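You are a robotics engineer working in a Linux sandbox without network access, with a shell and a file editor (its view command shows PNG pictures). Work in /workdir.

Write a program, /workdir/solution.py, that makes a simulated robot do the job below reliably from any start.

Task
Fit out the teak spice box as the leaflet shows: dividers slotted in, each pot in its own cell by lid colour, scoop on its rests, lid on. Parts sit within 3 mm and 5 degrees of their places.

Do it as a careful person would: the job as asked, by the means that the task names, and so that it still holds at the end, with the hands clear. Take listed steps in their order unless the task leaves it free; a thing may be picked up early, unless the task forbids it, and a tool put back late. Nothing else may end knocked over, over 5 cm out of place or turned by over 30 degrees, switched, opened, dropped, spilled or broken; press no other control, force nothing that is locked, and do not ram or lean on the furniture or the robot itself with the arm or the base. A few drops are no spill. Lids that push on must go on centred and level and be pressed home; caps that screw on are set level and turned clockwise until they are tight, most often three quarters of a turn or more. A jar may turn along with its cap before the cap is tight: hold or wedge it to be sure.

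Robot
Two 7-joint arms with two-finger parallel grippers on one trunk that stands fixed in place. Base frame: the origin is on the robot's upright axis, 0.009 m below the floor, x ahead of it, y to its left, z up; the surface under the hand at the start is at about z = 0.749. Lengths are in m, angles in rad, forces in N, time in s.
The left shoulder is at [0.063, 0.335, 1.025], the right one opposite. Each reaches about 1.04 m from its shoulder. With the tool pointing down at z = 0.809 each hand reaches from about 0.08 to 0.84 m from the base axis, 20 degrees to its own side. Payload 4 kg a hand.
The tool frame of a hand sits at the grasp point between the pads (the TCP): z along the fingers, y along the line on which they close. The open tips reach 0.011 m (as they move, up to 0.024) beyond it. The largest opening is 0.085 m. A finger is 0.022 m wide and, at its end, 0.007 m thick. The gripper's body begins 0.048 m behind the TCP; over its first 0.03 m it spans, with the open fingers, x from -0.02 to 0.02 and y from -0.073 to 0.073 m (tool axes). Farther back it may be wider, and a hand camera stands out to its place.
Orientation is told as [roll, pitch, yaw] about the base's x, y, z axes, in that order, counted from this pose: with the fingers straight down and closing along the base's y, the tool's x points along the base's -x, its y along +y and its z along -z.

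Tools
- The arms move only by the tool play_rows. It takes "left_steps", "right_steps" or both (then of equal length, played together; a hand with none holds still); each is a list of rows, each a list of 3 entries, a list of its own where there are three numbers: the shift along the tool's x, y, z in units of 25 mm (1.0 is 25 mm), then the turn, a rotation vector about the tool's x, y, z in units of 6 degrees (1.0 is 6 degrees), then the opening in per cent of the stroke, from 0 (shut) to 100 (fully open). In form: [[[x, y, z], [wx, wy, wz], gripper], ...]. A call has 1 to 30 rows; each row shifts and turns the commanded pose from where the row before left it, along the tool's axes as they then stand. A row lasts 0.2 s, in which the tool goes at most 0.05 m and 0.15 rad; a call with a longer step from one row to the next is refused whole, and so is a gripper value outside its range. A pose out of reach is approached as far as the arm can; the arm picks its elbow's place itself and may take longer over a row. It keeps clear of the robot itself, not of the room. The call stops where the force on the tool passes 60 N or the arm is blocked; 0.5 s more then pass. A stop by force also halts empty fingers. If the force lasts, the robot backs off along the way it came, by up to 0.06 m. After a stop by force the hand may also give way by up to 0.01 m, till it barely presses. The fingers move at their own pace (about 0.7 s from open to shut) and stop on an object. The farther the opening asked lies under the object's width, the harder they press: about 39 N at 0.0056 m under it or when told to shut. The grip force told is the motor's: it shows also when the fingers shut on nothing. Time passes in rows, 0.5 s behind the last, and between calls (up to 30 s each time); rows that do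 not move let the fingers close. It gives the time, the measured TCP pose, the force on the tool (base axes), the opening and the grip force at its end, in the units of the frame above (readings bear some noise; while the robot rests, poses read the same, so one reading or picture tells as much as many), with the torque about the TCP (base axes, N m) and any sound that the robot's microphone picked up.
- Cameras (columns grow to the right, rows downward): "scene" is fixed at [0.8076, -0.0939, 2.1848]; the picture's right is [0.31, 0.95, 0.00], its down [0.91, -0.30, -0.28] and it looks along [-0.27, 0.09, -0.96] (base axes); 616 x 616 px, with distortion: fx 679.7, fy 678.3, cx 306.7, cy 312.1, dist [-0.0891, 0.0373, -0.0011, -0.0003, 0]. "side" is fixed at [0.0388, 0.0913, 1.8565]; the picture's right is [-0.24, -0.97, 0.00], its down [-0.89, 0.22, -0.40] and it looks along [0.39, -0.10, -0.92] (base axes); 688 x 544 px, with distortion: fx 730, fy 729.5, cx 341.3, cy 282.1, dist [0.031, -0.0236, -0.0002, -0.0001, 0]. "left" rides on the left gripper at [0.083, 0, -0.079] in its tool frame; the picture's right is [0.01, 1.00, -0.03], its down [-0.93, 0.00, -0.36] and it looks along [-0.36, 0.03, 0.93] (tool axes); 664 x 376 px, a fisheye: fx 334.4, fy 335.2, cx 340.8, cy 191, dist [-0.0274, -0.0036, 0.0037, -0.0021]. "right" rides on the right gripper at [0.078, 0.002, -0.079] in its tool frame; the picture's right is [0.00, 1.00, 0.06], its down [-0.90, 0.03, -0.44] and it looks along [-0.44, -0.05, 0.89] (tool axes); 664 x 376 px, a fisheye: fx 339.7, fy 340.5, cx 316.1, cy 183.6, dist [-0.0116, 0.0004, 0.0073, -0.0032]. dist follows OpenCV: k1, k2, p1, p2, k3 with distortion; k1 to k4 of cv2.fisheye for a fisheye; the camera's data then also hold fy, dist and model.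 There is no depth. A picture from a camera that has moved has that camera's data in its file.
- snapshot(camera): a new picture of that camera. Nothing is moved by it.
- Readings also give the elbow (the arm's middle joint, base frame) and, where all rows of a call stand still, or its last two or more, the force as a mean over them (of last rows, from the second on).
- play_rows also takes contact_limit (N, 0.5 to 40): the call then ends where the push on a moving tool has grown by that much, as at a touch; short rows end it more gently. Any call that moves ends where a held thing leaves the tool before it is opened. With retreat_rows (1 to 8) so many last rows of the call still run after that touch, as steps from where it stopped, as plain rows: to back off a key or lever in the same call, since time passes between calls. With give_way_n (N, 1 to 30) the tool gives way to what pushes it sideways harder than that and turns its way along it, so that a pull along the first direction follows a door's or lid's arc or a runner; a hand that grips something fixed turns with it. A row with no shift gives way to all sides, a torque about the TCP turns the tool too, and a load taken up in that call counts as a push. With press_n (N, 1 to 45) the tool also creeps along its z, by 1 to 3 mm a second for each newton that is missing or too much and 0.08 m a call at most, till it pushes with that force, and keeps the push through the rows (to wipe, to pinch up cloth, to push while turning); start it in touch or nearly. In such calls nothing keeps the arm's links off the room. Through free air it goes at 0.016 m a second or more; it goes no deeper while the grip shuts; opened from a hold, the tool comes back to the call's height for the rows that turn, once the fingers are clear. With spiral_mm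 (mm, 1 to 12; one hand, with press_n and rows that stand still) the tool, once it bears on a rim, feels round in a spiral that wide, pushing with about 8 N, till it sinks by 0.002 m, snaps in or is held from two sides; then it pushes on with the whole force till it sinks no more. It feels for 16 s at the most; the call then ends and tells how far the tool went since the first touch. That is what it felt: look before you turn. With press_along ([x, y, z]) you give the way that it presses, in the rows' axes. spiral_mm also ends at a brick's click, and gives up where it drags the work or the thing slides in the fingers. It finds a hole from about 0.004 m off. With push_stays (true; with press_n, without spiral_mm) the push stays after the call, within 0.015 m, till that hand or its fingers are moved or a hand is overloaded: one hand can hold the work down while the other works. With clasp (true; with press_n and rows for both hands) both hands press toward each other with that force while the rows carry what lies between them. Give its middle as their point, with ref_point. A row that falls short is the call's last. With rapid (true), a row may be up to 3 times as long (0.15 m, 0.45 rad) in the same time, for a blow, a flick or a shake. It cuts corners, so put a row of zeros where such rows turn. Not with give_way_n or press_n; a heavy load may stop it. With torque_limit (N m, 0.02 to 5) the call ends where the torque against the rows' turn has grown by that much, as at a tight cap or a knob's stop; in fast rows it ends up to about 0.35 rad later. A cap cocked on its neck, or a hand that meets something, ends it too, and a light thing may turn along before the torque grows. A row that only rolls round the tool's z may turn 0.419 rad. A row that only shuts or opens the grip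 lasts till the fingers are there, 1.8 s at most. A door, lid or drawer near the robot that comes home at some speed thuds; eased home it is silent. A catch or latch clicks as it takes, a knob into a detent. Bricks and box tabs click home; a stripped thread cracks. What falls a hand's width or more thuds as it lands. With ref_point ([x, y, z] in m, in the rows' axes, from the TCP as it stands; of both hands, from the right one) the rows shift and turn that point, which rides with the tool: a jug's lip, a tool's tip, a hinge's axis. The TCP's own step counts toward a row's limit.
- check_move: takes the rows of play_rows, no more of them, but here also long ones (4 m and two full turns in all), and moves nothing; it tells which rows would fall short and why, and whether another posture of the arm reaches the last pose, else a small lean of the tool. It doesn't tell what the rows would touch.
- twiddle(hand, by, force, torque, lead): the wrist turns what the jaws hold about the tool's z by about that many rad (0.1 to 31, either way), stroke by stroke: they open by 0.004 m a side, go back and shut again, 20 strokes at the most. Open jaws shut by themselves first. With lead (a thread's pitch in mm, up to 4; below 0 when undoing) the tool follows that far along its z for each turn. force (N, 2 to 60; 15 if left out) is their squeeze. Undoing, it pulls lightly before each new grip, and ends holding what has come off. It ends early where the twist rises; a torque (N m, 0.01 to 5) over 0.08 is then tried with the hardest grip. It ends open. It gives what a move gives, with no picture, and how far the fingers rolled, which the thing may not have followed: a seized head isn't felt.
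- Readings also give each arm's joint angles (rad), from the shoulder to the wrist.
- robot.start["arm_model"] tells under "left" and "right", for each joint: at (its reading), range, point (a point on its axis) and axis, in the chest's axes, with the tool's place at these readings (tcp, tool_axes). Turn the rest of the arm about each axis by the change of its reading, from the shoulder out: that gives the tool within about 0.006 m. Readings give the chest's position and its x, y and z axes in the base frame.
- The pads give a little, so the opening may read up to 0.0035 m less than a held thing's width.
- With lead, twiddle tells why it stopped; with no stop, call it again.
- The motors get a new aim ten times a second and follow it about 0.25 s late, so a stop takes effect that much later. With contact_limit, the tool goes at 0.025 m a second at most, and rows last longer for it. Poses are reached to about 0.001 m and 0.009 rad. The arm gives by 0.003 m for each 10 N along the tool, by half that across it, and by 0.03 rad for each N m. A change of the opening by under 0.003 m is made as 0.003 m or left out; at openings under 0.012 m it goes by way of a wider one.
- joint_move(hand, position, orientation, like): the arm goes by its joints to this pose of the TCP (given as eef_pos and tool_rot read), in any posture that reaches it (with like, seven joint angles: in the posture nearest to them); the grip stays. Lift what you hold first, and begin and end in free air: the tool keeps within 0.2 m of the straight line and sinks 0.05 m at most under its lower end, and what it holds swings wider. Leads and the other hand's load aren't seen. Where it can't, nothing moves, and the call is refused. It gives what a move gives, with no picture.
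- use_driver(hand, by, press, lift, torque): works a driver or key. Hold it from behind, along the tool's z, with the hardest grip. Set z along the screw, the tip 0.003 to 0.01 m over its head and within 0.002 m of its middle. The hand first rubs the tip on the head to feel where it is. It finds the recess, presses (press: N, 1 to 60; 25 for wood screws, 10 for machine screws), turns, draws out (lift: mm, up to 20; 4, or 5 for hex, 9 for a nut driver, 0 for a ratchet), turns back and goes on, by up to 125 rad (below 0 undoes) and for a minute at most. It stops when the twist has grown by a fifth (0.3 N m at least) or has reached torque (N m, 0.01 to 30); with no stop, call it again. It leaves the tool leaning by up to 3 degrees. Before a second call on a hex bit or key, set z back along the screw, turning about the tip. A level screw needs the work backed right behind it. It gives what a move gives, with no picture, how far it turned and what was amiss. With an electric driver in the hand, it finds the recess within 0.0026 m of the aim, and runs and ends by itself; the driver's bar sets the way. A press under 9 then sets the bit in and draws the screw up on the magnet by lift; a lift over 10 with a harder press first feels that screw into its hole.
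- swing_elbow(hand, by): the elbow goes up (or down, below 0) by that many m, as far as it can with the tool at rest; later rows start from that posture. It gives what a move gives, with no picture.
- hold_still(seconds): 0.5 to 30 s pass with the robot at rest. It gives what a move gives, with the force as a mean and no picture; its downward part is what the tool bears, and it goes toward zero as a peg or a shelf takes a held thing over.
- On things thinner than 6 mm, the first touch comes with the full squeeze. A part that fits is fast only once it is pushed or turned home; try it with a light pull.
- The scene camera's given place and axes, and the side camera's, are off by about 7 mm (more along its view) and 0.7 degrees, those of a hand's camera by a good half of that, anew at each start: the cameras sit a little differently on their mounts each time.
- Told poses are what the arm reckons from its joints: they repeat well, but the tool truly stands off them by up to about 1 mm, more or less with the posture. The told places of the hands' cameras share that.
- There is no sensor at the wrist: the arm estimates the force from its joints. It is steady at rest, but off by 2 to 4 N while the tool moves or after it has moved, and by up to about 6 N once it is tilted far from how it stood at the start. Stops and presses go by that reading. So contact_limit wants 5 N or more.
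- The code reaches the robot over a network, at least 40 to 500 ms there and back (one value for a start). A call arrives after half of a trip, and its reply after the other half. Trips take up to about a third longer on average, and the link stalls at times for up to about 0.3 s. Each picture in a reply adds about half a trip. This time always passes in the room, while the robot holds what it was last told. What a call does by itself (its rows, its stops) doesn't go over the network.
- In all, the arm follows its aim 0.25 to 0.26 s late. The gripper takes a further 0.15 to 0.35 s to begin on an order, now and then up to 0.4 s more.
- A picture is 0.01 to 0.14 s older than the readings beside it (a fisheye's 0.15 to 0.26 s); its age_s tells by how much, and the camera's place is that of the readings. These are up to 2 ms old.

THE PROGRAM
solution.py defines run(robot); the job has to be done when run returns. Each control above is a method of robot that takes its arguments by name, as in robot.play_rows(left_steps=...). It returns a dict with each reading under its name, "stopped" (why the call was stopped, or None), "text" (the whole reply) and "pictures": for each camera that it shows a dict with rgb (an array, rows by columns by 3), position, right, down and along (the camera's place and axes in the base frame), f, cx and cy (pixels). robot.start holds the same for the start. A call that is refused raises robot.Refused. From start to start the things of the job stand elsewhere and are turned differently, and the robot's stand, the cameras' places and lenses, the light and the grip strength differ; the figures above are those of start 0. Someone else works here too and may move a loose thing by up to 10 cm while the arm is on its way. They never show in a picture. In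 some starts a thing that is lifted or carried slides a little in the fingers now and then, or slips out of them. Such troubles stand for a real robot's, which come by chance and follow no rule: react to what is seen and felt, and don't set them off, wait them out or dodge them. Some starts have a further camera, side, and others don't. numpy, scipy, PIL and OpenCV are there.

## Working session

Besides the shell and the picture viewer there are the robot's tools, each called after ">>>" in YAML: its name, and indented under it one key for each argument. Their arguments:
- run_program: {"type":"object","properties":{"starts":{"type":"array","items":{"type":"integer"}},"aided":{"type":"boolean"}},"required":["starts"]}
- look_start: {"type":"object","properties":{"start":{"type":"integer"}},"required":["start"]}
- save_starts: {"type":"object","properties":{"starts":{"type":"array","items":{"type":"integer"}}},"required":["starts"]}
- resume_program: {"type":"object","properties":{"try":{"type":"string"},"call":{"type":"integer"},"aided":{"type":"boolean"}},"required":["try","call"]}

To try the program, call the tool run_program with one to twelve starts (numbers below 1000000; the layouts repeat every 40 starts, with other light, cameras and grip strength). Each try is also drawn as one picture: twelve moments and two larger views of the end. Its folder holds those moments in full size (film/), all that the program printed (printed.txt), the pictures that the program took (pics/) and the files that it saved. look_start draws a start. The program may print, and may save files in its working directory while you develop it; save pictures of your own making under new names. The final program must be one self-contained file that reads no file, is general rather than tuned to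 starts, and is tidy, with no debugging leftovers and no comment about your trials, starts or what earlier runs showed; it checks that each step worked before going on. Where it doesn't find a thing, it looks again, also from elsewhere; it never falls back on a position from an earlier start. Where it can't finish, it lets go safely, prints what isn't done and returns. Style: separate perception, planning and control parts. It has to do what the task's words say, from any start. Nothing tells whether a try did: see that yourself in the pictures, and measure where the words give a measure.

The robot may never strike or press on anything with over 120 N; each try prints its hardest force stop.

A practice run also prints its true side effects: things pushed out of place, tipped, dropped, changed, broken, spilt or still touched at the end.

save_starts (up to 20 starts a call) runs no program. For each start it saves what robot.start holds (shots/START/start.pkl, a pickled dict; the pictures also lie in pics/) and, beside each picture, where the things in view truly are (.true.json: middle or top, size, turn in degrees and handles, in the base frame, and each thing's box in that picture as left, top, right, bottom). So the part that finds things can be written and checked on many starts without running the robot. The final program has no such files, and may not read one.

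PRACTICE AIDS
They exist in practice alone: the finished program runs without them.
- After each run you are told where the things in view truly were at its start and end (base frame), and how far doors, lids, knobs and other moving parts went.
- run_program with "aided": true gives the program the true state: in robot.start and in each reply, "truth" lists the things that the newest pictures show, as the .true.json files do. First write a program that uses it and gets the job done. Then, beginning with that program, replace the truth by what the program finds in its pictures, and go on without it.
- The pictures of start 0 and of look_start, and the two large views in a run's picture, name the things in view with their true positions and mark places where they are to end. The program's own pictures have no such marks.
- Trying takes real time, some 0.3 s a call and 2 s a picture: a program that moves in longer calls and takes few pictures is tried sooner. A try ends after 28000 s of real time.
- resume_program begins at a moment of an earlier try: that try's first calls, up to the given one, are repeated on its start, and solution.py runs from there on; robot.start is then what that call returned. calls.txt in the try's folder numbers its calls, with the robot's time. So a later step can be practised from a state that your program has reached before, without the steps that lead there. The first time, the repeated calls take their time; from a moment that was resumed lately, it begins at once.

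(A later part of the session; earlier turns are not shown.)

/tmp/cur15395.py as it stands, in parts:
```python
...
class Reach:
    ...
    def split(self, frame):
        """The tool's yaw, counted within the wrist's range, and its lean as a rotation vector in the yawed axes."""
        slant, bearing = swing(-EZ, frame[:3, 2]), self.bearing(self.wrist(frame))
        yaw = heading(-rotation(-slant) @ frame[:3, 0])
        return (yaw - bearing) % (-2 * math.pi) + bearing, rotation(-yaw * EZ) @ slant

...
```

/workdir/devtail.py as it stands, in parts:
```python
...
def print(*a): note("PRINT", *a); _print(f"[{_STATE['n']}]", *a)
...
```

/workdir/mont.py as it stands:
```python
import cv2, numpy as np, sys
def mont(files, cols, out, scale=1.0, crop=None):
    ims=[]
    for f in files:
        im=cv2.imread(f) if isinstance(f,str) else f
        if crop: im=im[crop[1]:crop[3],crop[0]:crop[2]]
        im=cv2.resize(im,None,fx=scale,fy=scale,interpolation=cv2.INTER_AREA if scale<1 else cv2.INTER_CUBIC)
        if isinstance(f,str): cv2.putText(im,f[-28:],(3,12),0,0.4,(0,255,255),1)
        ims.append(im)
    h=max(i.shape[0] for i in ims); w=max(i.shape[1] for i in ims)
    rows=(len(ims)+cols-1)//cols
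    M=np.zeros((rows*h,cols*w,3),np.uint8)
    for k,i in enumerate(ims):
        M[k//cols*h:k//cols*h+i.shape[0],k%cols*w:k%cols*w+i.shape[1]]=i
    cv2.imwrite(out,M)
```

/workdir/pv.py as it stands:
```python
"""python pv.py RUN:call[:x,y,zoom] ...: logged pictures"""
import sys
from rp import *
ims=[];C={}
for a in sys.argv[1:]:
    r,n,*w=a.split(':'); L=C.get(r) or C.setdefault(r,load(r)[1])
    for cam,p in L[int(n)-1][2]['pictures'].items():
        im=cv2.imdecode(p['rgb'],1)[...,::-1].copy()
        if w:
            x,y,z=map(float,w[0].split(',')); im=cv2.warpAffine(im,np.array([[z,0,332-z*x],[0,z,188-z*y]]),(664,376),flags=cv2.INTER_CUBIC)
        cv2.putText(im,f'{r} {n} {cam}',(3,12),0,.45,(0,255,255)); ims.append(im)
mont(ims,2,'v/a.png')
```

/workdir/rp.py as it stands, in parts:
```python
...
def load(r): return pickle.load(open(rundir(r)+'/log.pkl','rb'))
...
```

```bash
cd /workdir && cat tl.py; echo ------; cat jl.py; echo -----; cat nv.sh; echo ----; cat devtail.py; wc -l src/*.py
```

```text
"""python tl.py RUN from to [name-filter]: the calls with the truth"""
import sys
from rp import *
def extra(c): return [l[:170] for l in c['text'].split('\n') if not l.replace('play_rows ','').replace('joint_move ','').startswith(('left_','right_','chest','time_s','left joints','right joints'))]
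if __name__=='__main__':
    s,L=load(sys.argv[1]); last={}
    for i in range(int(sys.argv[2])-1,min(int(sys.argv[3]),len(L))):
        n,k,c=L[i]
        if isinstance(c,str): print(i+1,n,c); continue
        side='left' if 'left_steps' in k else 'right' if 'right_steps' in k else k.get('hand') or k.get('camera')
        print(i+1,n[:5],side[0],len(k.get(side+'_steps',[])),*([c['time_s'],c[side+'_eef_pos'],c[side+'_width'],c[side+'_force'],extra(c)] if n!='snapshot' else []))
        for o in c.get('truth') or []:
            if len(sys.argv)>4 and any(f in o['name'] for f in sys.argv[4:]):
                v=(o.get('centre'),o.get('yaw'),o.get('tilt'))
                if last.get(o['name'])!=v: print('      ',o['name'],*v)
                last[o['name']]=v
------
"""python jl.py RUN from to: joints per call"""
import sys
from rp import *
S,L=load(sys.argv[1])
for n in range(int(sys.argv[2]),int(sys.argv[3])+1):
    name,kw,c=L[n-1]
    if name=='snapshot': continue
    s=kw.get('hand') or ('left' if 'left_steps' in kw else 'right')
    if isinstance(c,str): print(n,name[:5],s[0],'REF',np.round(kw.get('position'),3),np.round(kw.get('orientation'),2),'like',np.round(kw.get('like'),2)); continue
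    print(n,name[:5],s[0],len(kw.get(s+'_steps',[])),np.round(c[s+'_eef_pos'],3),np.round(c[s+'_tool_rot'],2),'q',np.round(c[s+'_joint angles'],2),'el',np.round(c[s+'_elbow'],2),*(['like',np.round(kw['like'],2)] if 'like' in kw else []),'STOP' if c['stopped'] else '')
-----
#!/bin/bash
# nv.sh RUN from to [exclude-regex]
grep -vE "${4:-   fit|track [a-z]* True|colours}" runs/${1/\//_start}/notes.txt | awk -F'[][ ]' -v a=$2 -v b=$3 '$2>=a && $2<=b' | sed 's/the commanded pose.*\[(/[(/; s/np.float64//; s/the force on the tool changed by as much as was asked/contact/; s/   */ /g' | cut -c1-190
----


# ---- development only
import pickle, time, traceback
_run, _LOG, _OUT, _STATE = run, [], [], {"n": 0, "t": 0}
np.set_printoptions(precision=2, suppress=True, linewidth=200)
def note(*a): _OUT.append(f"[{_STATE['n']} {_STATE['t']:.0f}s] " + " ".join(str(x) for x in a))
_print = print
def print(*a): note("PRINT", *a); _print(f"[{_STATE['n']}]", *a)
def _d(a, b): return difference(a, b) / np.r_[[MM] * 3, [DEG] * 3]
class _Rec:
    def __init__(self, robot): self.robot, self.start, self.Refused = robot, robot.start, robot.Refused
    def __getattr__(self, name):
        def call(**kw):
            _STATE["n"] += 1
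            try: r = getattr(self.robot, name)(**kw)
            except self.Refused as e:
                _LOG.append((name, kw, str(e))); note("REFUSED", name, e); raise
            c = dict(r); c["pictures"] = {k: {**p, "rgb": cv2.imencode(".png", np.asarray(p["rgb"]))[1]} for k, p in (r.get("pictures") or {}).items()} if not _STATE.get("replay") else {}
            _LOG.append((name, kw, c)); _STATE["t"] = r.get("time_s", _STATE["t"])
            if r.get("stopped"): note("STOP", r["stopped"][:150], [(s, r[s + "_force"]) for s in ("left", "right") if s + "_steps" in kw])
            if "left_elbow" in r: _STATE["elbow"] = max(_STATE.get("elbow", (0, 0)), (r["left_elbow"][1] * (_STATE["n"] > 6), _STATE["n"]))
            for l in r.get("text", "").split("\n"):
                if any(w in l for w in ("leant", "out of reach", "sound", "heard", "thud")): note("TEXT", l[:150])
            return r
        return call
def _wrap(owner, name, after):
    f = getattr(owner, name) if not isinstance(owner, dict) else owner[name]
    def g(*a, **k):
        pre = after(*a, **k); next(pre); r = None
        try:
            r = f(*a, **k); return r
        finally:
            try: pre.send(r)
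            except StopIteration: pass
    if isinstance(owner, dict): owner[name] = g
    else: setattr(owner, name, g)
_FITS = []
def _a(things, views, plays, others=(), reach=12):
    f0 = things[0].frame; m = yield
    _STATE["fit"] = f"{things[0].shape.kind} sup {m.support(things[0]):.2f} " + " ".join(f"{m.support(things[0], v):.2f}/{len(m.found(things[0], v))}" for v in views)
    _FITS.append((_STATE["n"], replace(things[0]), views, [replace(o) for o in others], m.support(things[0]))) if _STATE.get("keep") else None
    if _STATE.get("loud"): note("   fit", _STATE["fit"], "moved", _d(things[0].frame, f0))
_wrap(globals(), "fit", _a)
def _a(box, views):
    r = yield
    note("calibrate", box.frame[:3, 3] / MM, round(heading(box.frame[:3, 0]) / DEG, 2), round(box.scale, 4), _STATE["fit"], r and {k: _d(v, pose()) for k, v in r.items()})
_wrap(globals(), "calibrate", _a)
def _a(colours):
    r = yield
    if len(colours) == 12: note("colours", *r)
_wrap(globals(), "name_colours", _a)
def _a(self, views):
    r = yield
    note("leaflet", r, _STATE["fit"])
_wrap(Scene, "find_leaflet", _a)
def _a(self, thing, views, *a):
    f0 = thing.frame; r = yield
    note("track", thing.label, r, _STATE["fit"], "moved", _d(thing.frame, f0))
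_wrap(Scene, "track", _a)
def _a(self, part, *a):
    r = yield
    part.merit = r[0]
_wrap(Scene, "_examine", _a)
def _desc(part): return f"{part.shape.kind} {getattr(part, 'merit', 0):.2f} {getattr(part, 'info', '')} {np.round(part.middle / MM, 1)} lean {lean(part.frame) / DEG:.1f} x {part.frame[:3, 0]} z {part.frame[:3, 2]}"
def _a(self, part, views):
    yield
    note("add", _desc(part), part.label, part.colour)
_wrap(Scene, "_add", _a)
def _a(self, part):
    note("lose", part.shape.kind, part.label); yield
_wrap(Scene, "lose", _a)
def _a(self, *a):
    r = yield
    for part in r: note("lead", _desc(part))
_wrap(Scene, "leads", _a)
def _a(self, *a):
    r = yield
    note("seek_box", r, self.box.frame[:3, 3] / MM)
_wrap(Scene, "seek_box", _a)
def _a(self, centre, *a):
    note("survey", centre, "cpu", round(time.process_time())); yield
_wrap(Lookout, "survey", _a)
def _a(self, point, shape, *a):
    note("inspect", point, shape.kind); yield
_wrap(Lookout, "inspect", _a)
def _a(self, *a, **k):
    _STATE["loud"] = 1; yield
    _STATE["loud"] = 0
_wrap(Handling, "find_box", _a); _wrap(Handling, "find_in_hand", _a)
def _a(self):
    t = self.transfer
    def tell(st):
        yaw, slant = self.lookout.hands[st.side].reach.split(st.frame)
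        return f"{st.side} cost {st.cost:.2f} gap {st.gap / MM} yaw {yaw / DEG:.0f} tilt {length(slant) / DEG:.0f} hold {st.hold.frame[:3, 3] / MM}"
    note(f"take cost {t.cost:.2f}:", tell(t.take), "->", tell(t.put), "" if t.meeting is None else f"MEETING {t.meeting[:3, 3]}")
    yield
_wrap(Handling, "take", _a)
def _a(self, stance):
    yield
    note("  width", round(self.hand.width / MM, 1), "of", round(self.width / MM, 1), "err", _d(self.hand.frame, stance.frame), "force", self.hand.readings[self.hand.side + "_force"])
_wrap(Handling, "note_grasp", _a)
def _a(self, place):
    yield
    note("  inserted", _d(self.hand.frame, self.seat(place)), "force", self.hand.readings[self.hand.side + "_force"], "width", round(self.hand.width / MM, 1))
_wrap(Handling, "insert", _a)
def _a(self, *goals, **k):
    r = yield
    e = separation(self.frame, goals[-1])
    if not r and (e[0] > 0.0045 or e[1] > 0.02): note("  SHORT", self.side, _d(self.frame, goals[-1]), goals[-1][:3, 3], np.array(self.readings[self.side + "_joint angles"]))
_wrap(Hand, "move", _a)
def _a(self, place):
    note("=====", place.title); yield
    p = self.scene.part_at(place)
    note("  RESULT", place.title, p and _d(p.frame, nearest_twin(place.frame(self.scene.box), p)))
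    if _STATE.get("until") == place.title and p or _STATE["n"] > _STATE.get("most", 1400): raise Mishap("dev stop")
_wrap(Job, "attempt", _a)
def run(robot):
    t0, c0 = time.time(), time.process_time()
    try: _run(_Rec(robot))
    except Exception: print(traceback.format_exc()[-900:])
    if not _STATE.get("replay"):
        if "truth" in robot.start:
            for c in robot.start["pictures"]:
                if c in ("scene", "side"): _Rec(robot).snapshot(camera=c)
        print("real", round(time.time() - t0), "cpu", round(time.process_time() - c0), "elbow", _STATE.get("elbow"))
        pickle.dump((dict(robot.start), _LOG), open("log.pkl", "wb")); open("notes.txt", "w").write("\n".join(_OUT) + "\n")
def _a(self, place, shift, turn, aside):
    r0 = self.misfit(place)[1]; r = yield
    note(f"TURN roll {r0 / DEG:.1f} by {-turn / DEG:.1f} shift {shift / MM:.1f} aside {aside / MM:.1f}", r)
_wrap(Handling, "turn_back", _a)
def _a(self, place):
    if place.shape is LID and self.attempts[place] == 1 and self.scene.of_shape(SCOOP):
        sc = self.scene; p0 = sc.of_shape(SCOOP)[0]; f = sc.places[-2].frame(sc.box); before = _d(inverse(f) @ p0.frame, pose()); h = self.hands["right"]; h.partner.park()
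        views = [self.lookout.look(h, p0.points((0, -55, 0)), *a) for a in ((0.16, 160, 0), (0.18, 90, -20), (0.16, 90, 0), (0.17, 45, 15), (0.16, 0, 0), (0.16, -90, 0))]; keep = sc.parts
        sc.parts = [q for q in keep if q.shape is not SCOOP]; out = []
        for V in [views] + [[v] for v in views]:
            p = replace(p0); [sc.track(p, V, (1.5, 1.5, 1.0)) for _ in range(2)]; out.append(_d(inverse(f) @ p.frame, pose()))
        sc.parts = keep; _STATE["scoop"] = (replace(p0), f, views, sc.others(p0))
        note("FINAL scoop", [True, True], before, out[0]); note("VIEWS", np.array([before] + out)[:, 4])
    yield
_wrap(Job, "fill", _a)
   148 src/a_geometry.py
   241 src/b_shapes.py
    66 src/c_view.py
   213 src/d_fit.py
   358 src/e_scene.py
   231 src/f_reach.py
   385 src/g_plan.py
   145 src/h_hand.py
   175 src/i_look.py
   404 src/j_job.py
  2366 total
```

```bash
cd /workdir && ./nv.sh 043/330 526 556; python tl.py 043/330 543 556; python jl.py 043/330 546 556
```

```text
[528 1209s] FINAL scoop [True, True] [ 0.69 0.57 1.32 -0.05 2.41 -0.09] [ 0.37 0.85 1.34 -0.03 1.15 -0.03]
[528 1209s] VIEWS [ 2.41 1.15 1.43 1.86 -0.54 1.21 0.89 3.11]
[531 1222s] take cost 0.03: right cost 0.01 gap 12.0 yaw -182 tilt 0 hold [ 0. 0. 71.59] -> right cost 0.02 gap 6.0 yaw -176 tilt 0 hold [ 0. 0. 71.59] 
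[535 1233s] width 24.1 of 23.9 err [ 0.43 -0.13 0.29 0.27 -0.06 -0.02] force [1.5, 1.7, 0.0]
[548 1250s] inserted [ 0.09 0.07 1.05 -0.18 0.21 0.04] force [-0.4, 0.5, 2.8] width 24.1
[551 1258s] STOP stopped in row 4 (right hand): the force on the tool passed its limit at 60 N (the readings are from after the stop); [('right', [0.4, 1.0, 0.9])]
[554 1259s] RESULT lid [ 0.87 0.49 0.74 -0.26 0.16 0.92]
[556 1270s] PRINT the spice box is fitted out
[556 1270s] PRINT real 1514 cpu 128 elbow (0.3611, 121)
543 snaps r 0
544 play_ r 3 1246.3 [0.6292, -0.0225, 0.8667] 0.0241 [0.2, 2.9, -1.4] []
545 play_ r 4 1247.8 [0.629, -0.0224, 0.8605] 0.0241 [0.4, 3.0, -2.0] []
546 play_ r 8 1250.1 [0.6288, -0.0227, 0.8477] 0.0241 [-0.4, 0.5, 2.8] []
547 snaps l 0
548 snaps r 0
549 play_ r 8 1253.4 [0.6288, -0.0228, 0.8477] 0.0241 [-4.3, -2.1, 16.4] []
550 play_ r 2 1256.3 [0.6283, -0.0231, 0.8478] 0.036 [0.2, 0.8, 1.4] []
551 play_ r 7 1257.7 [0.6288, -0.0235, 0.8412] 0.036 [0.4, 1.0, 0.9] ['stops so far: 1, the hardest at 60 N', 'stopped in row 4 (right hand): the force on the tool passed its limit at 60 N (the readings are from after the stop); the commanded pose is now the measured one']
552 play_ r 5 1259.4 [0.6282, -0.0224, 0.918] 0.036 [1.1, 1.3, -0.7] ['stops so far: 1, the hardest at 60 N']
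553 snaps l 0
554 snaps r 0
555 play_ r 18 1264.5 [0.7254, -0.3757, 1.3073] 0.0847 [0.4, 3.0, 1.2] ['stops so far: 1, the hardest at 60 N']
556 play_ l 24 1270.0 [0.726, 0.2949, 1.3072] 0.0853 [-0.9, 1.1, -0.9] ['stops so far: 1, the hardest at 60 N']
546 play_ r 8 [ 0.629 -0.023  0.848] [-0.    0.   -3.07] q [ 0.4   0.99 -0.23  0.93  0.21  1.24 -0.53] el [ 0.38 -0.2   1.26] 
549 play_ r 8 [ 0.629 -0.023  0.848] [-0.    0.01 -3.07] q [ 0.4   0.99 -0.23  0.93  0.21  1.23 -0.53] el [ 0.38 -0.2   1.26] 
550 play_ r 2 [ 0.628 -0.023  0.848] [-0.    0.   -3.07] q [ 0.4   0.99 -0.23  0.93  0.2   1.24 -0.53] el [ 0.38 -0.2   1.26] 
551 play_ r 7 [ 0.629 -0.024  0.841] [-0.    0.   -3.07] q [ 0.4   1.   -0.23  0.94  0.21  1.22 -0.53] el [ 0.39 -0.2   1.25] STOP
552 play_ r 5 [ 0.628 -0.022  0.918] [-0.    0.   -3.07] q [ 0.41  0.93 -0.23  0.81  0.19  1.41 -0.52] el [ 0.37 -0.2   1.28] 
555 play_ r 18 [ 0.725 -0.376  1.307] [0.   0.96 3.14] q [-0.26  0.26 -0.22  1.15 -0.01  0.78  0.08] el [ 0.16 -0.36  1.43] 
556 play_ l 24 [0.726 0.295 1.307] [-0.    0.96 -3.14] q [ 0.56  0.28  0.7   1.17 -0.28  0.8   0.12] el [0.16 0.27 1.43] 
```

```bash
cd /workdir && cat src/j_job.py
```

```text
# ======================================================================================
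# Control: the job
# ======================================================================================

class Handling:
    """Carries out one transfer of a part."""

    PROOF = 0.035       # the gain in support by which a part has to show that it slid in the fingers

    def __init__(self, lookout, transfer):
        self.lookout, self.scene, self.transfer, self.part = lookout, lookout.scene, transfer, transfer.part
        self.stance = transfer.take
        self.refuge = transfer.take.frame       # where the hand sets the part down if it cannot go on
        self.in_hand = self.grasped = inverse(self.stance.hold.frame)
        self.proof = self.PROOF if lean(self.part.frame) < 4 * DEG and transfer.meeting is None else 0.0

    @property
    def hand(self):
        return self.lookout.hands[self.stance.side]

    @property
    def width(self):
        return self.stance.hold.width

    def check_hold(self, stopped=None):
        self.part.frame = self.hand.frame @ self.in_hand
        if not self.hand.holds(self.width):
            raise Mishap("it is not between the fingers")
        if stopped:
            raise Mishap(stopped)

    def check_arrival(self, hand, goal):
        if not hand.is_at(goal):
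            raise Mishap("the hand does not get there")

    def note_grasp(self, stance):
        """The fingers have closed at about that stance, and have centred the part between them."""
        self.stance = stance
        offset = inverse(self.hand.frame) @ stance.frame
        offset[1, 3] = 0
        self.in_hand = self.grasped = offset @ inverse(stance.hold.frame)
        self.check_hold()

    def go_over(self):
        hand, over = self.hand, backed_off(self.stance.frame, 0.035)
        hand.opening = self.width + 2 * self.stance.gap
        if not hand.fly(raised(over, 0.035)):
            hand.move(over, step=0.02, rest=1)
        self.check_arrival(hand, over)

    def take(self):
        hand, stance = self.hand, self.stance
        self.go_over()
        if hand.move(stance.frame, step=0.004, contact_limit=7) and not hand.is_at(stance.frame, 3 * MM):
            self.scene.bumps += Solids(hand.fingers().items[::3])
            raise Mishap("the fingers met something on their way down")
        self.scene.fumbles.append(self.width)
        hand.squeeze(self.width)
        self.note_grasp(stance)
        self.check_hold(hand.move(raised(hand.frame, 0.012), step=0.004))
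        if is_level(stance.frame):
            self.check_hold(hand.move(backed_off(hand.frame, 0.035), step=0.01))
            self.refuge = refuge_for(self.scene, self.part, stance, hand.reach)
        self.scene.bumps, self.scene.fumbles = Solids(), []

    def load(self):
        return self.part.shape.solids.placed(self.in_hand, self.part.scale).skin()

    def carry(self, goal):
        self.check_hold(self.hand.fly(goal, self.load(), step=0.03))

    def hand_over(self):
        """Passes the part to the other hand in the air."""
        giver, taker, hold = self.hand, self.hand.partner, self.transfer.put.hold
        back = pose(-HANDOVER_RUN * EZ)
        giving, taking = self.transfer.meeting @ inverse(self.in_hand), self.transfer.meeting @ hold.frame
        self.carry(giving @ back)
        taker.go_empty(taking @ back)
        taker.grip(hold.width + 2 * HANDOVER_GAP)
        self.check_hold(giver.move(giving @ back, giving, step=0.02, rest=1))
        self.check_arrival(giver, giving)
        self.find_in_hand([self.lookout.snap(hand) for hand in (giver, taker)], 0.0)
        taking = self.part.frame @ hold.frame
        if not taker.move(taking @ back, taking @ pose(-0.045 * EZ), step=0.02, rest=1):
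            taker.move(taking, step=0.004, contact_limit=10)
        if taker.is_at(taking, 4 * MM):
            taker.squeeze(hold.width)
        passed = taker.holds(hold.width)
        leaver, keeper = (giver, taker) if passed else (taker, giver)
        leaver.grip((self.width if passed else hold.width) + 2 * HANDOVER_GAP)
        if passed:
            self.note_grasp(replace(self.transfer.put, frame=taking))
            self.refuge = refuge_for(self.scene, self.part, self.transfer.put, taker.reach)
        for hand in (leaver, keeper):
            hand.move(hand.frame @ back, step=0.015)
        leaver.park()
        self.check_hold(None if passed else "the other hand did not get hold of it")

    def find_box(self, views):
        """Fits the box, and lets the watching camera give way to the one on the working hand."""
        scene, watching = self.scene, views[1]
        told, grid = watching.frame, self.part.shape not in DIVIDERS
        blockers = [other for other in scene.others(scene.box) if not (grid and other.shape in DIVIDERS)]
        for wide in (1, 4):
            box = scene.box_with_dividers() if grid else replace(scene.box)
            plays = [Play([box], (1.5 * wide, 1.5 * wide, 0.7), (0.05, 0.05, 0.4 * wide)), Play([watching], 0.7, 0.1)]
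            if fit([box], views, plays, blockers, 10 + 5 * wide).support(box) > SURE[BOX]:
                scene.move_box(box.frame, self.part)
                return True
            watching.frame = told
        return False

    def find_in_hand(self, views, proof):
        hand, part, found = self.hand, self.part, []
        pads = inverse(self.grasped) @ pose((tip_reach(self.width) - 0.008) * EZ)
        for doubt, shift, turn, reach in ((0, 0.8, 0.4, 10), (proof, 2.5, 2.5, 20), (proof + 0.01, 9, 10, 44)):
            trial = replace(part, frame=hand.frame @ self.grasped)
            plays = [Play([trial], (shift, 0.4, shift), (0.5, turn, 0.4), pivot=pads)]
            if part.shape is SCOOP:
                plays.append(Play([trial], 0, (0, 2 + turn, 0)))
            found.append((fit([trial], views, plays, self.scene.others(part), reach).support(trial) - doubt, trial))
        best = max(found, key=lambda item: item[0])
        if best[0] < 0.8 * SURE[part.shape]:
            raise Mishap("it is not seen between the fingers")
        part.frame, self.in_hand = best[1].frame, inverse(hand.frame) @ best[1].frame
        if best is not found[0]:
            self.grasped = self.in_hand

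    def measure(self, proof):
        """Sees where the box is and how the part lies in the fingers."""
        hand = self.hand
        if not hand.partner.faces(self.part.middle):
            self.lookout.watch(hand, hand.frame, self.part)
        views = [self.lookout.snap(hand.partner), self.lookout.snap(hand)][::-1]
        self.check_hold()
        if not self.find_box(views) and not self.scene.seek_box(views, self.part):
            raise Mishap("the box is not seen where it was")
        self.find_in_hand(views, proof)

    def seat(self, place):
        """The tool's frame with the part in its place."""
        return nearest_twin(place.frame(self.scene.box), self.part) @ inverse(self.in_hand)

    def line_up(self, place, proof):
        hand, height = self.hand, place.hover(self.part.scale)
        for _ in range(4):
            goal = raised(self.seat(place), height)
            self.check_hold(hand.move(goal, step=0.02, rest=1))
            self.check_arrival(hand, goal)
            self.measure(proof)
            shift, turn = separation(hand.frame, raised(self.seat(place), height))
            if shift < 3 * MM and turn < 2 * DEG:
                return

    def sinking(self, frame, gap=0.0):
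        """How far the finger tips would have to rise from the tool's frame to be clear of the box's rim."""
        tips = carry(frame, finger_skin(self.width + 2 * gap))[:, 2].min()
        return self.scene.box.points(RIM * EZ)[2] + 0.3 * MM - tips

    def insert(self, place):
        hand, entry = self.hand, place.entry * self.part.scale * MM + 0.004
        if place.shape in (SCOOP, LID):     # these are lined up lower than the tops of the pots
            self.measure(self.proof)
        for attempt, aside in enumerate((0 * EX, 0 * EX, EX, -EX, EY, -EY)):
            self.line_up(place, 0.0 if attempt == 1 else self.proof)
            seat = pose(1.5 * MM * self.scene.box.frame[:3, :3] @ aside) @ self.seat(place)
            heights = np.arange(self.sinking(seat) if place.drop else -2 * MM, entry, 2 * MM)[::-1]
            self.check_hold(hand.move(at_height(seat, hand.frame[2, 3] - 0.002)))
            if not hand.move(raised(seat, entry), step=0.005, contact_limit=8):
                hand.play([raised(seat, height) for height in heights], contact_limit=8)
            self.check_hold()
            height = (hand.frame - seat)[2, 3]
            if height < 10 * MM if self.part.shape is POT else height < place.drop + 3.5 * MM and self.is_home(place):
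                return
        raise Mishap("it does not go in")

    def is_home(self, place):
        self.measure(self.PROOF)
        home = replace(self.part, frame=nearest_twin(place.frame(self.scene.box), self.part))
        return length(self.part.core() - home.core()).max() < place.drop + 2.5 * MM

    def press_home(self):
        self.hand.play([self.hand.frame] * 8, press_n=20, press_along=(-self.hand.frame[2, :3]).tolist())

    def set_down(self, frame):
        """Lowers the part at the tool's frame until it touches."""
        if not self.hand.move(raised(frame, 0.025), step=0.02, rest=1):
            self.hand.move(raised(frame, -3 * MM), step=0.002, contact_limit=7)
        self.part.frame = self.hand.frame @ self.in_hand

    def let_go(self, gap):
        self.hand.grip(max(self.width + 2 * gap, 0.0125))
        over = backed_off(self.hand.frame, 0.03)
        self.hand.move(over, step=0.01)
        self.hand.move(raised(over, 0.04), rest=1)

    def look_back(self):
        """Sees how the part lies now that it is free. How far the scoop is rolled shows only close by its head."""
        if self.part.shape is SCOOP:
            views = self.lookout.look_round(self.part.points(SCOOP_HEAD), HEAD_LOOKS, self.hand)
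        else:
            views = [self.lookout.snap(hand) for hand in (self.hand.partner, self.hand)]
        if not all(self.scene.track(self.part, views, (1.5, 1.5, 1.0)) for _ in range(2)):
            raise Mishap("it is not seen in its place")

    def misfit(self, place):
        """How far the scoop is shifted along its rests, and how far it is rolled."""
        return difference(inverse(place.frame(self.scene.box)) @ self.part.frame, pose())[1::3]

    def turn_back(self, place, shift, turn, aside):
        """Slides and turns the scoop a little, with finger tips that stand on the box's rim and just reach its handle.

        It is let go in touch with its rests, as it would spin in dropping. Tells whether the tips kept hold of it."""
        hand, home, gap = self.hand, place.frame(self.scene.box), 2.5 * MM
        now = home @ pose(shift * EY)
        start = now @ turned(turn / 2 * EY) @ raised(self.stance.hold.frame, place.drop)
        hand.opening = self.width + 2 * gap
        hand.move(raised(start, 0.006), step=0.02, rest=1)
        hand.move(raised(start, -0.012), step=0.002, contact_limit=6)
        if -MM < self.sinking(hand.frame, gap) < 3 * MM:
            hand.squeeze(self.width)
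        if hand.holds(self.width):
            end = home @ pose(aside * EX) @ turned(-turn * EY) @ inverse(now) @ hand.frame
            hand.move(raised(end, 0.003), rest=1)
            hand.move(raised(end, -0.01), step=0.002, contact_limit=6)
        held = hand.holds(self.width)
        self.let_go(gap)
        return held

    def set_right(self, place):
        """Turns a scoop that lies rolled on its rests upright, step by step.

        Let go beside the middle of their notches, it rolls on. So what a turn misses corrects the aim of the next."""
        aside, most = 0.0, 11 * DEG
        for _ in range(20):
            if self.scene.is_on_rests(self.part) and not self.scene.part_at(place):
                shift, roll = self.misfit(place)
                turn = np.clip(roll, -most, most)
                self.go_over()
                held = self.turn_back(place, shift, turn, aside)
                self.look_back()
                missed = math.remainder(self.misfit(place)[1] - roll + turn, 2 * math.pi)
                if held:
                    aside = np.clip(aside + missed * self.width / 6, -1.3 * MM, 1.3 * MM)
                else:
                    most *= 0.8

    def break_off(self):
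        """Ends the transfer safely: a part that is still held is set down."""
        if self.hand.holds(self.width):
            self.hand.fly(self.refuge, self.load(), step=0.03)
            self.part.frame = self.hand.frame @ self.in_hand
        if self.hand.holds(self.width):
            self.set_down(self.refuge)
        self.let_go(self.stance.gap)

    def deliver(self, place):
        """Brings the part into the place; without one, to the spare place that the transfer names."""
        try:
            self.take()
            if self.transfer.meeting is not None:
                self.hand_over()
            self.carry(self.transfer.put.frame)
            if place:
                self.insert(place)
            else:
                self.set_down(self.transfer.put.frame)
        except Mishap:
            self.break_off()
            raise
        if place and place.shape is LID:
            self.press_home()
        self.let_go(self.transfer.put.gap)
        if place:
            if place.drop:
                self.part.frame = nearest_twin(place.frame(self.scene.box), self.part)
            self.look_back()


class Job:
    ATTEMPTS = 12

    def __init__(self, robot):
        readings = dict(robot.start)
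        self.hands = {side: Hand(robot, side, readings) for side in ("right", "left")}
        self.hands["left"].partner, self.hands["right"].partner = self.hands.values()
        self.lookout = Lookout(robot, self.hands)
        self.attempts = collections.Counter()
        self.focus = None       # the part that is being dealt with

    @property
    def scene(self):
        return self.lookout.scene

    def work(self):
        self.lookout.get_bearings()
        self.scene.places = places(self.lookout.read_leaflet())
        self.lookout.survey_mats()
        while self.pending():
            self.attempt(self.next_place())

    def pending(self):
        """The places still to be filled. A scoop that stays rolled on its rests does not hold up the lid for ever."""
        resting = any(map(self.scene.is_on_rests, self.scene.parts))
        return [place for place in self.scene.empty_places()
                if not (place.shape is SCOOP and resting and self.attempts[place] > 3)]

    def next_place(self):
        """A place of the first step that is not complete.

        One that gave trouble waits for the others of its step, and a pot in the end for all that may be in its way."""
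        pending = self.pending()
        alike = [place for place in pending if place.shape is pending[0].shape]
        place = min(alike, key=lambda one: (self.attempts[one] // 6, one.step, self.attempts[one] // 3))
        if self.attempts[place] >= self.ATTEMPTS:
            raise Mishap(f"the {place.title} could not be fitted")
        return place

    def attempt(self, place):
        self.focus = None
        self.attempts[place] += 1 if parts_for(self.scene, place) else 3
        try:
            self.fill(place)
        except Mishap as mishap:
            print(f"{place.title}: {mishap}")
            if self.focus in self.scene.parts:
                self.scene.lose(self.focus)
            self.lookout.search(place, self.focus)

    def fill(self, place):
        self.lookout.warn_hands()
        if place.shape is SCOOP and self.attempts[place] == 1:
            self.lookout.check_pots()
            self.inspect_scoop()
        transfer, goal = self.prepare(place)
        handling = Handling(self.lookout, transfer)
        if goal and self.scene.is_on_rests(transfer.part):
            handling.set_right(goal)
        else:
            handling.deliver(goal)
        if goal and not self.scene.part_at(goal) and not self.scene.is_on_rests(transfer.part):
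            raise Mishap("it does not sit in its place")

    def inspect_scoop(self):
        """How far the scoop is rolled on its round handle shows only from close by."""
        for self.focus in self.scene.of_shape(SCOOP):
            self.scene.lose(self.focus)
            self.lookout.inspect(self.focus.middle, SCOOP)

    def plan(self, place, parts):
        """A transfer of one of the parts and its goal: the place, or None where it has to be set aside first."""
        if not parts:
            raise Mishap("it was not found")
        self.focus, reaches = parts[0], {side: hand.reach for side, hand in self.hands.items()}
        seats = twins(raised(place.frame(self.scene.box), place.drop), place.shape)
        planner = plan_touch if self.scene.is_on_rests(parts[0]) else plan_transfer
        transfer = place.suits(parts[0]) and planner(self.scene, reaches, parts, seats)
        if transfer:
            return transfer, place
        for goals in spare_places(self.scene, parts[0]):
            transfer = plan_transfer(self.scene, reaches, parts[:1], goals)
            if transfer:
                return transfer, None
        self.scene.bumps = Solids()
        raise Mishap("there is no way to take it")

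    def prepare(self, place):
        """Chooses a part for the place, and plans its transfer from a fresh close look."""
        transfer, goal = self.plan(place, parts_for(self.scene, place))
        hand, self.focus = self.hands[transfer.take.side], transfer.part
        if self.scene.is_on_rests(self.focus):      # it has just been seen from closer by
            hand.partner.park()
            return transfer, goal
        if goal and transfer.meeting is None:
            over = raised(transfer.put.frame, place.hover(self.focus.scale))
            self.lookout.watch(hand, over, replace(self.focus, frame=over @ inverse(transfer.put.hold.frame)))
        else:
            hand.partner.park()
        view = self.lookout.look_closely(hand, self.focus, hand.reach.split(transfer.take.frame)[0])
        if not self.scene.track(self.focus, [view]):
            raise Mishap("it is no longer where it was")
        return self.plan(place, [self.focus])

    def finish(self):
        if self.scene:
            for hand in self.hands.values():
                hand.park()
        if not self.scene or not self.scene.places:
            print("not done: everything")
        elif self.scene.empty_places():
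            print("not done: " + ", ".join(place.title for place in self.scene.empty_places()))
        else:
            print("the spice box is fitted out")


def run(robot):
    job = Job(robot)
    try:
        job.work()
    except Mishap as mishap:
        print(mishap)
    job.finish()
```

```bash
cd /workdir && cat src/h_hand.py; python - <<'E'
from rp import *
for run in ('043/330','043/331'):
    S,L=load(run)
    idx=[i for i,(n,k,c) in enumerate(L) if 'press_n' in k]
    for i0 in idx:
        for i in range(i0-3,i0+4):
            n,k,c=L[i]
            if n=='snapshot': continue
            s='left' if 'left_steps' in k else 'right'
            print(run,i+1,{a:b for a,b in k.items() if 'steps' not in a},len(k[s+'_steps']),[[np.round(r[0],3).tolist(),np.round(r[1],2).tolist(),round(r[2],1)] for r in k[s+'_steps'][:1]+k[s+'_steps'][-1:]],c[s+'_eef_pos'],c[s+'_force'],c[s+'_width'])
            print('     ',[l[:250] for l in c['text'].split('\n') if not l.replace('play_rows ','').startswith(('left_','right_','chest','time_s'))])
E
```

```text
# ======================================================================================
# Control: one hand
# ======================================================================================

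class Hand:
    """Moves one arm by tool frames, and keeps its readings and its camera's calibration."""

    def __init__(self, robot, side, readings):
        self.robot, self.side, self.readings = robot, side, readings
        self.reach = Reach(robot.start, side)
        self.sign = self.reach.sign
        self.mount = inverse(self.frame) @ camera_frame(robot.start["pictures"][side])
        self.correction = pose()
        self.partner = None
        self.level, self.obstacles = 0.0, Solids()      # what long moves keep above and clear of
        self.opening = min(self.width, STROKE)

    @property
    def frame(self):
        return pose(self.readings[self.side + "_eef_pos"], tool_axes(self.readings[self.side + "_tool_rot"]))

    @property
    def width(self):
        return self.readings[self.side + "_width"]

    @property
    def elbow(self):
        return np.array(self.readings[self.side + "_elbow"])

    @property
    def is_gripping(self):
        return self.opening < self.width - 0.003

    def holds(self, width):
        return self.opening < width and -0.0039 < self.width - width < 0.003

    def skeleton(self):
        return self.reach.skeleton(self.frame, self.elbow)

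    def fingers(self):
        return finger_solids(self.width).placed(self.frame)

    def arm(self):
        """The gripper's body, the wrist and the forearm."""
        elbow, wrist = self.elbow, self.reach.wrist(self.frame)
        forearm = drum(50, 0, length(wrist - elbow) / MM, pose(elbow, rotation(swing(EZ, wrist - elbow))))
        return WRIST_SOLIDS.placed(self.frame) + Solids([forearm])

    def play(self, frames, **options):
        """Goes through the frames, a row each. Returns why the robot stopped early, or None."""
        rows, before = [], self.frame
        for frame in frames:
            step = inverse(before) @ frame
            shift, turn = step[:3, 3], rotation_vector(step)
            parts = max(1, math.ceil(length(shift) / 0.049), math.ceil(length(turn) / 0.148))
            rows += [[(rotation(-turn * part / parts) @ shift / parts / 0.025).tolist(),
                      (turn / parts / (6 * DEG)).tolist(), 100 * self.opening / STROKE] for part in range(parts)]
            before = frame
        for first in range(0, len(rows), 30):
            try:
                reply = self.robot.play_rows(**{self.side + "_steps": rows[first:first + 30]}, **options)
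            except self.robot.Refused as refusal:
                return str(refusal)
            self.readings.update(reply)
            if reply["stopped"]:
                return reply["stopped"]
        return None

    def move(self, *goals, step=0.045, rest=0, **options):
        frames = [self.frame]
        for goal in goals:
            frames += self.reach.path(frames[-1], goal, step)
        return self.play(frames[1:] + frames[-1:] * rest, **options)

    def grip(self, opening):
        self.opening = float(np.clip(opening, 0, STROKE))
        self.play([self.frame] * 2)

    def squeeze(self, width):
        """Closes the fingers on a part, and gives one that turns between them the time to do so."""
        self.grip(width - 0.008)
        if self.width > width + 0.003:
            self.play([self.frame] * 12)

    def unwind(self, goal):
        """Goes by the joints to a frame in free air, with the elbow where it belongs and the wrist in mid range."""
        angles = Rotation.from_matrix(goal[:3, :3] @ FINGERS_DOWN).as_euler("xyz")
        try:
            self.readings.update(self.robot.joint_move(hand=self.side, position=goal[:3, 3].tolist(),
                                                       orientation=angles.tolist(),
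                                                       like=self.reach.joints(goal).tolist()))
        except self.robot.Refused:
            self.move(goal)

    def easy_stretch(self, frames):
        return self.reach.easy_stretch(np.array(self.readings[self.side + "_joint angles"]), frames)

    def is_at(self, frame, tolerance=0.008):
        shift, turn = separation(self.frame, frame)
        return shift < tolerance and turn < 5 * tolerance

    def faces(self, point):
        local = carry(inverse(self.frame @ self.mount), point)
        return length(local) < 0.55 and unit(local)[2] > math.cos(14 * DEG)

    def fly(self, goal, load=np.zeros((0, 3)), step=0.045, right_of_way=True):
        """Goes over everything, with the points of its load, to the goal or as low over it as that height allows."""
        skin = np.vstack([OPEN_HAND, finger_solids(self.width).skin()[::5], load])
        first, last = self.reach.clear_way(self.frame, goal, skin, self.level, self.obstacles)
        frames = self.reach.path(first, last, step)
        if len(load) and self.easy_stretch(frames) < len(frames):
            first, last = raised(first, 0.04), raised(last, 0.04)
        stopped = None if self.is_at(first, 0.004) else self.move(first, step=0.03)
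        return stopped or self.travel(last, step, right_of_way)

    def travel(self, goal, step, right_of_way):
        """A long move through free air. The other hand makes way, and the elbow is brought back as it drifts."""
        frames = self.reach.path(self.frame, goal, step)
        swept = np.vstack([self.reach.skeleton(frame) for frame in frames[::-2]])
        if right_of_way and not self.partner.is_gripping and gap_between(swept, self.partner.skeleton()) < 0.16:
            self.partner.park()
        for _ in range(5):
            easy = self.easy_stretch(frames)
            if easy == len(frames):
                break
            stopped = self.move(frames[easy - 1], step=step) if easy > 2 else None
            if stopped:
                return stopped
            self.unwind(next((frame for frame in frames[easy:] if self.reach.spare(frame).min() > 0.06), goal))
            frames = self.reach.path(self.frame, goal, step)
        return self.play(frames + frames[-1:] * 2)

    def go_empty(self, goal, right_of_way=True):
        self.opening = STROKE
        if not self.is_at(goal):
            self.fly(goal, right_of_way=right_of_way)
        if not self.is_at(goal) and self.is_at(at_height(goal, self.frame[2, 3]), 0.02):
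            self.move(goal, rest=2)
        if not self.is_at(goal, 0.02):
            self.unwind(goal)

    def park(self):
        self.go_empty(self.reach.parked(), right_of_way=False)
043/330 546 {'contact_limit': 8} 8 [[[-0.009, 0.011, 0.062], [-0.0, -0.07, -0.07], 18.6], [[-0.001, 0.0, 0.08], [-0.0, 0.0, 0.0], 18.6]] [0.6288, -0.0227, 0.8477] [-0.4, 0.5, 2.8] 0.0241
      ["right joints allow a turn about the tool's z of: [2.967, -3.84]"]
043/330 549 {'press_n': 20, 'press_along': [-0.004999979166692707, 0.0039999393335793665, 0.9999795001367078]} 8 [[[0.0, 0.0, 0.0], [-0.0, -0.0, -0.0], 18.6], [[0.0, 0.0, 0.0], [-0.0, -0.0, -0.0], 18.6]] [0.6288, -0.0228, 0.8477] [-4.3, -2.1, 16.4] 0.0241
      ["right joints allow a turn about the tool's z of: [2.967, -3.84]"]
043/330 550 {} 2 [[[-0.0, 0.0, 0.0], [-0.0, -0.0, -0.0], 42.2], [[-0.0, 0.0, 0.0], [-0.0, -0.0, -0.0], 42.2]] [0.6283, -0.0231, 0.8478] [0.2, 0.8, 1.4] 0.036
      ["right joints allow a turn about the tool's z of: [2.967, -3.84]"]
043/330 551 {} 7 [[[0.0, 0.0, -0.08], [-0.0, -0.0, 0.0], 42.2], [[0.0, 0.0, -0.08], [0.0, 0.0, -0.0], 42.2]] [0.6288, -0.0235, 0.8412] [0.4, 1.0, 0.9] 0.036
      ["right joints allow a turn about the tool's z of: [2.967, -3.84]", 'stops so far: 1, the hardest at 60 N', 'stopped in row 4 (right hand): the force on the tool passed its limit at 60 N (the readings are from after the stop); the commanded pose is now the measured one']
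043/330 552 {} 5 [[[-0.001, -0.003, -0.511], [0.0, 0.0, -0.0], 42.2], [[-0.0, 0.0, 0.0], [-0.0, -0.0, -0.0], 42.2]] [0.6282, -0.0224, 0.918] [1.1, 1.3, -0.7] 0.036
      ["right joints allow a turn about the tool's z of: [2.793, -3.84]", 'stops so far: 1, the hardest at 60 N']
043/331 554 {'contact_limit': 8} 8 [[[-0.018, 0.012, 0.094], [-0.01, 0.05, 0.05], 18.6], [[-0.0, -0.001, 0.08], [-0.0, 0.0, 0.0], 18.6]] [0.5357, -0.0837, 0.8362] [2.0, -0.4, 6.0] 0.024
      ["right joints allow a turn about the tool's z of: [3.142, -4.538]"]
043/331 557 {'press_n': 20, 'press_along': [-0.006999942833473391, -0.006999771335574256, 0.9999510008003278]} 8 [[[0.0, -0.0, 0.0], [0.0, -0.0, -0.0], 18.6], [[0.0, -0.0, 0.0], [0.0, -0.0, -0.0], 18.6]] [0.5357, -0.0837, 0.8362] [-1.4, -2.5, 16.4] 0.024
      ["right joints allow a turn about the tool's z of: [3.142, -4.538]"]
043/331 558 {} 2 [[[0.0, -0.0, 0.0], [0.0, 0.0, -0.0], 42.1], [[0.0, -0.0, 0.0], [0.0, 0.0, -0.0], 42.1]] [0.5352, -0.0839, 0.8362] [2.4, -0.4, 2.5] 0.0355
      ["right joints allow a turn about the tool's z of: [3.142, -4.538]"]
043/331 559 {} 7 [[[0.0, 0.0, -0.08], [0.0, -0.0, -0.0], 42.1], [[0.0, -0.0, -0.08], [-0.0, 0.0, 0.0], 42.1]] [0.5355, -0.0837, 0.8578] [1.7, -0.6, -1.6] 0.0355
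      ["right joints allow a turn about the tool's z of: [3.142, -4.538]"]
043/331 560 {} 5 [[[-0.0, 0.002, -0.323], [0.0, -0.0, -0.0], 42.1], [[0.0, 0.0, 0.0], [-0.0, -0.0, -0.0], 42.1]] [0.5347, -0.0838, 0.906] [-0.2, 0.6, 0.3] 0.0355
      ["right joints allow a turn about the tool's z of: [3.142, -4.538]"]
```

```bash
cd /workdir && python - <<'E'
from rp import *
S,L=load('043/330')
for i in (545,548,549,550,551):
    n,k,c=L[i]
    print(i+1,[np.round(r[0],3).tolist() for r in k['right_steps']])
    print(c['text'] if i==550 else {a:c[a] for a in ('left_eef_pos','left_force','left_moment','right_moment','right_elbow')})
E
python pv.py 043/330:547 043/330:548 043/330:553 043/330:554; ls runs/043_start330 runs/043_start330/film; tail -12 runs/043_start330/calls.txt | cut -c1-200
```

```text
546 [[-0.009, 0.011, 0.062], [-0.001, 0.0, 0.08], [-0.001, 0.0, 0.08], [-0.001, 0.0, 0.08], [-0.001, 0.0, 0.08], [-0.001, 0.0, 0.08], [-0.001, 0.0, 0.08], [-0.001, 0.0, 0.08]]
{'left_eef_pos': [0.5857, 0.1875, 1.0203], 'left_force': [0.6, 0.4, 0.1], 'left_moment': [-0.09, 0.22, -0.26], 'right_moment': [-0.17, -0.14, -0.16], 'right_elbow': [0.3849, -0.1979, 1.2569]}
549 [[0.0, 0.0, 0.0], [0.0, 0.0, 0.0], [0.0, 0.0, 0.0], [0.0, 0.0, 0.0], [0.0, 0.0, 0.0], [0.0, 0.0, 0.0], [0.0, 0.0, 0.0], [0.0, 0.0, 0.0]]
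{'left_eef_pos': [0.5853, 0.1875, 1.0206], 'left_force': [0.5, 0.4, 0.1], 'left_moment': [-0.08, 0.22, -0.24], 'right_moment': [-0.11, -0.03, 0.05], 'right_elbow': [0.3849, -0.1979, 1.258]}
550 [[-0.0, 0.0, 0.0], [-0.0, 0.0, 0.0]]
{'left_eef_pos': [0.5857, 0.1875, 1.0203], 'left_force': [0.0, -0.5, -0.7], 'left_moment': [-0.03, 0.01, -0.13], 'right_moment': [-0.06, -0.19, -0.01], 'right_elbow': [0.3849, -0.1979, 1.258]}
551 [[0.0, 0.0, -0.08], [0.001, 0.0, -0.16], [0.001, 0.0, -0.24], [0.001, 0.0, -0.24], [0.001, 0.0, -0.24], [0.001, 0.0, -0.16], [0.0, 0.0, -0.08]]
time_s: 1257.7
left_eef_pos: [0.5857, 0.1876, 1.0203]
left_tool_rot: [0.623, -0.255, -2.288]
left_force: [-1.5, 0.9, -0.3]
left_moment: [-0.07, -0.04, 0.03]
left_width: 0.0853
left_grasp_force: 0.1
left_joint angles: [0.374, 0.417, 0.611, 1.71, -1.019, 1.086, -0.255]
left_elbow: [0.224, 0.273, 1.4082]
right_eef_pos: [0.6288, -0.0235, 0.8412]
right_tool_rot: [-0.002, 0.005, -3.074]
right_force: [0.4, 1.0, 0.9]
right_moment: [-0.17, -0.05, -0.13]
right_width: 0.036
right_grasp_force: 0.0
right_joint angles: [0.403, 0.995, -0.23, 0.937, 0.206, 1.222, -0.532]
right_elbow: [0.3861, -0.197, 1.2549]
right joints allow a turn about the tool's z of: [2.967, -3.84]
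chest position: [-0.0001, 0.0, 1.0248]
chest axes: [[1.0, 0.0, 0.0], [0.0, 1.0, 0.0], [0.0, 0.0, 1.0]]
stops so far: 1, the hardest at 60 N
stopped in row 4 (right hand): the force on the tool passed its limit at 60 N (the readings are from after the stop); the commanded pose is now the measured one
552 [[-0.001, -0.003, -0.511], [-0.001, -0.007, -1.021], [-0.001, -0.007, -1.021], [-0.001, -0.004, -0.511], [-0.0, 0.0, 0.0]]
{'left_eef_pos': [0.5857, 0.1875, 1.0203], 'left_force': [-1.4, 0.8, -0.3], 'left_moment': [-0.05, -0.03, 0.02], 'right_moment': [-0.17, 0.11, -0.02], 'right_elbow': [0.3709, -0.2002, 1.276]}
runs/043_start330:
calls.txt
film
film.png
log.pkl
notes.txt
pics
printed.txt
solution.py

runs/043_start330/film:
00_0s.png
01_55s.png
02_89s.png
03_146s.png
04_212s.png
05_322s.png
06_414s.png
07_570s.png
08_785s.png
09_1018s.png
10_1135s.png
11_1270s.png
545 1247.8 s play_rows
546 1250.1 s play_rows
547 1250.2 s snapshot
548 1250.6 s snapshot
549 1253.4 s play_rows
550 1256.3 s play_rows
551 1257.7 s play_rows
552 1259.4 s play_rows
553 1259.6 s snapshot
554 1259.9 s snapshot
555 1264.5 s play_rows
556 1270.0 s play_rows
```

View /workdir/v/a.png

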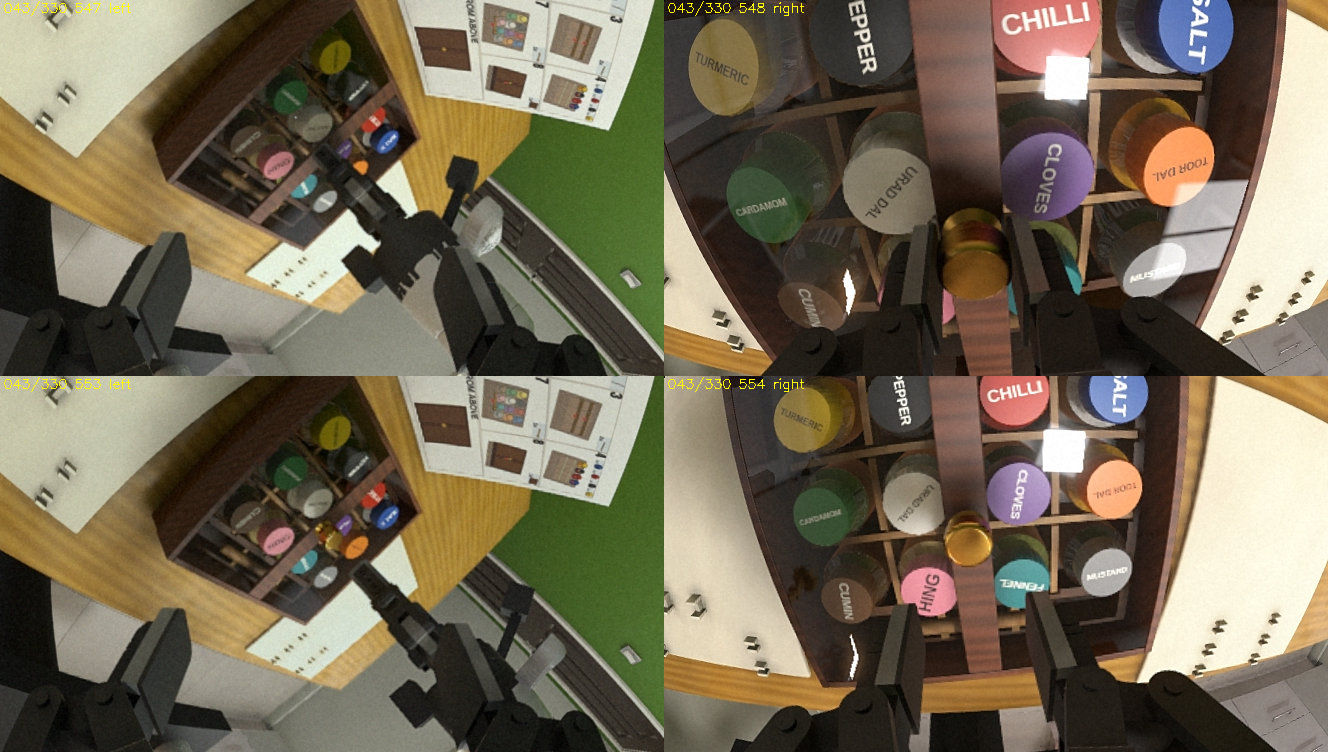

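```bash
cd /workdir && grep -H "passed its limit\|blocked" runs/0{25,26,31,33,38,42,43}_*/notes.txt | cut -c1-150; echo; python - <<'E'
from rp import *
import glob
for d in sorted(glob.glob('runs/04[23]_start*')):
    run=d[5:8]+'/'+d.split('start')[1]
    S,L=load(run)
    for i,(n,k,c) in enumerate(L):
        if 'press_n' in k:
            s='left' if 'left_steps' in k else 'right'
            z=[L[j][2][s+'_eef_pos'][2] for j in range(i-1,i+4)]
            print(run,s,np.round((np.array(z)-z[0])*1000,1),c[s+'_force'],[round(L[j][2]['time_s']-L[j-1][2]['time_s'],1) for j in range(i,i+4)],L[i+1][2][s+'_width'],c[s+'_eef_pos'],c[s+'_tool_rot'])
E
```

```text
runs/033_start245/notes.txt:[223 564s] STOP stopped in row 12 (left hand): the arm was blocked (upper arm on something outside); the commanded pose is
runs/033_start245/notes.txt:[664 1921s] STOP stopped in row 1 (left hand): the arm was blocked (upper arm on something outside); the commanded pose is
runs/033_start245/notes.txt:[724 2163s] STOP stopped in row 1 (left hand): the arm was blocked (upper arm on something outside); the commanded pose is
runs/033_start245/notes.txt:[733 2181s] STOP stopped in row 7 (left hand): the arm was blocked (upper arm on something outside); the commanded pose is
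runs/033_start245/notes.txt:[761 2272s] STOP stopped in row 3 (left hand): the arm was blocked; the commanded pose is now the measured one [('left', [
runs/033_start245/notes.txt:[980 3126s] STOP stopped in row 13 (left hand): the arm was blocked (upper arm on something outside); the commanded pose i
runs/033_start245/notes.txt:[1005 3201s] STOP stopped in row 6 (left hand): the arm was blocked (upper arm on something outside); the commanded pose i
runs/043_start330/notes.txt:[551 1258s] STOP stopped in row 4 (right hand): the force on the tool passed its limit at 60 N (the readings are from afte
Traceback (most recent call last):
  File "<stdin>", line 9, in <module>
KeyError: 'right_eef_pos'
```

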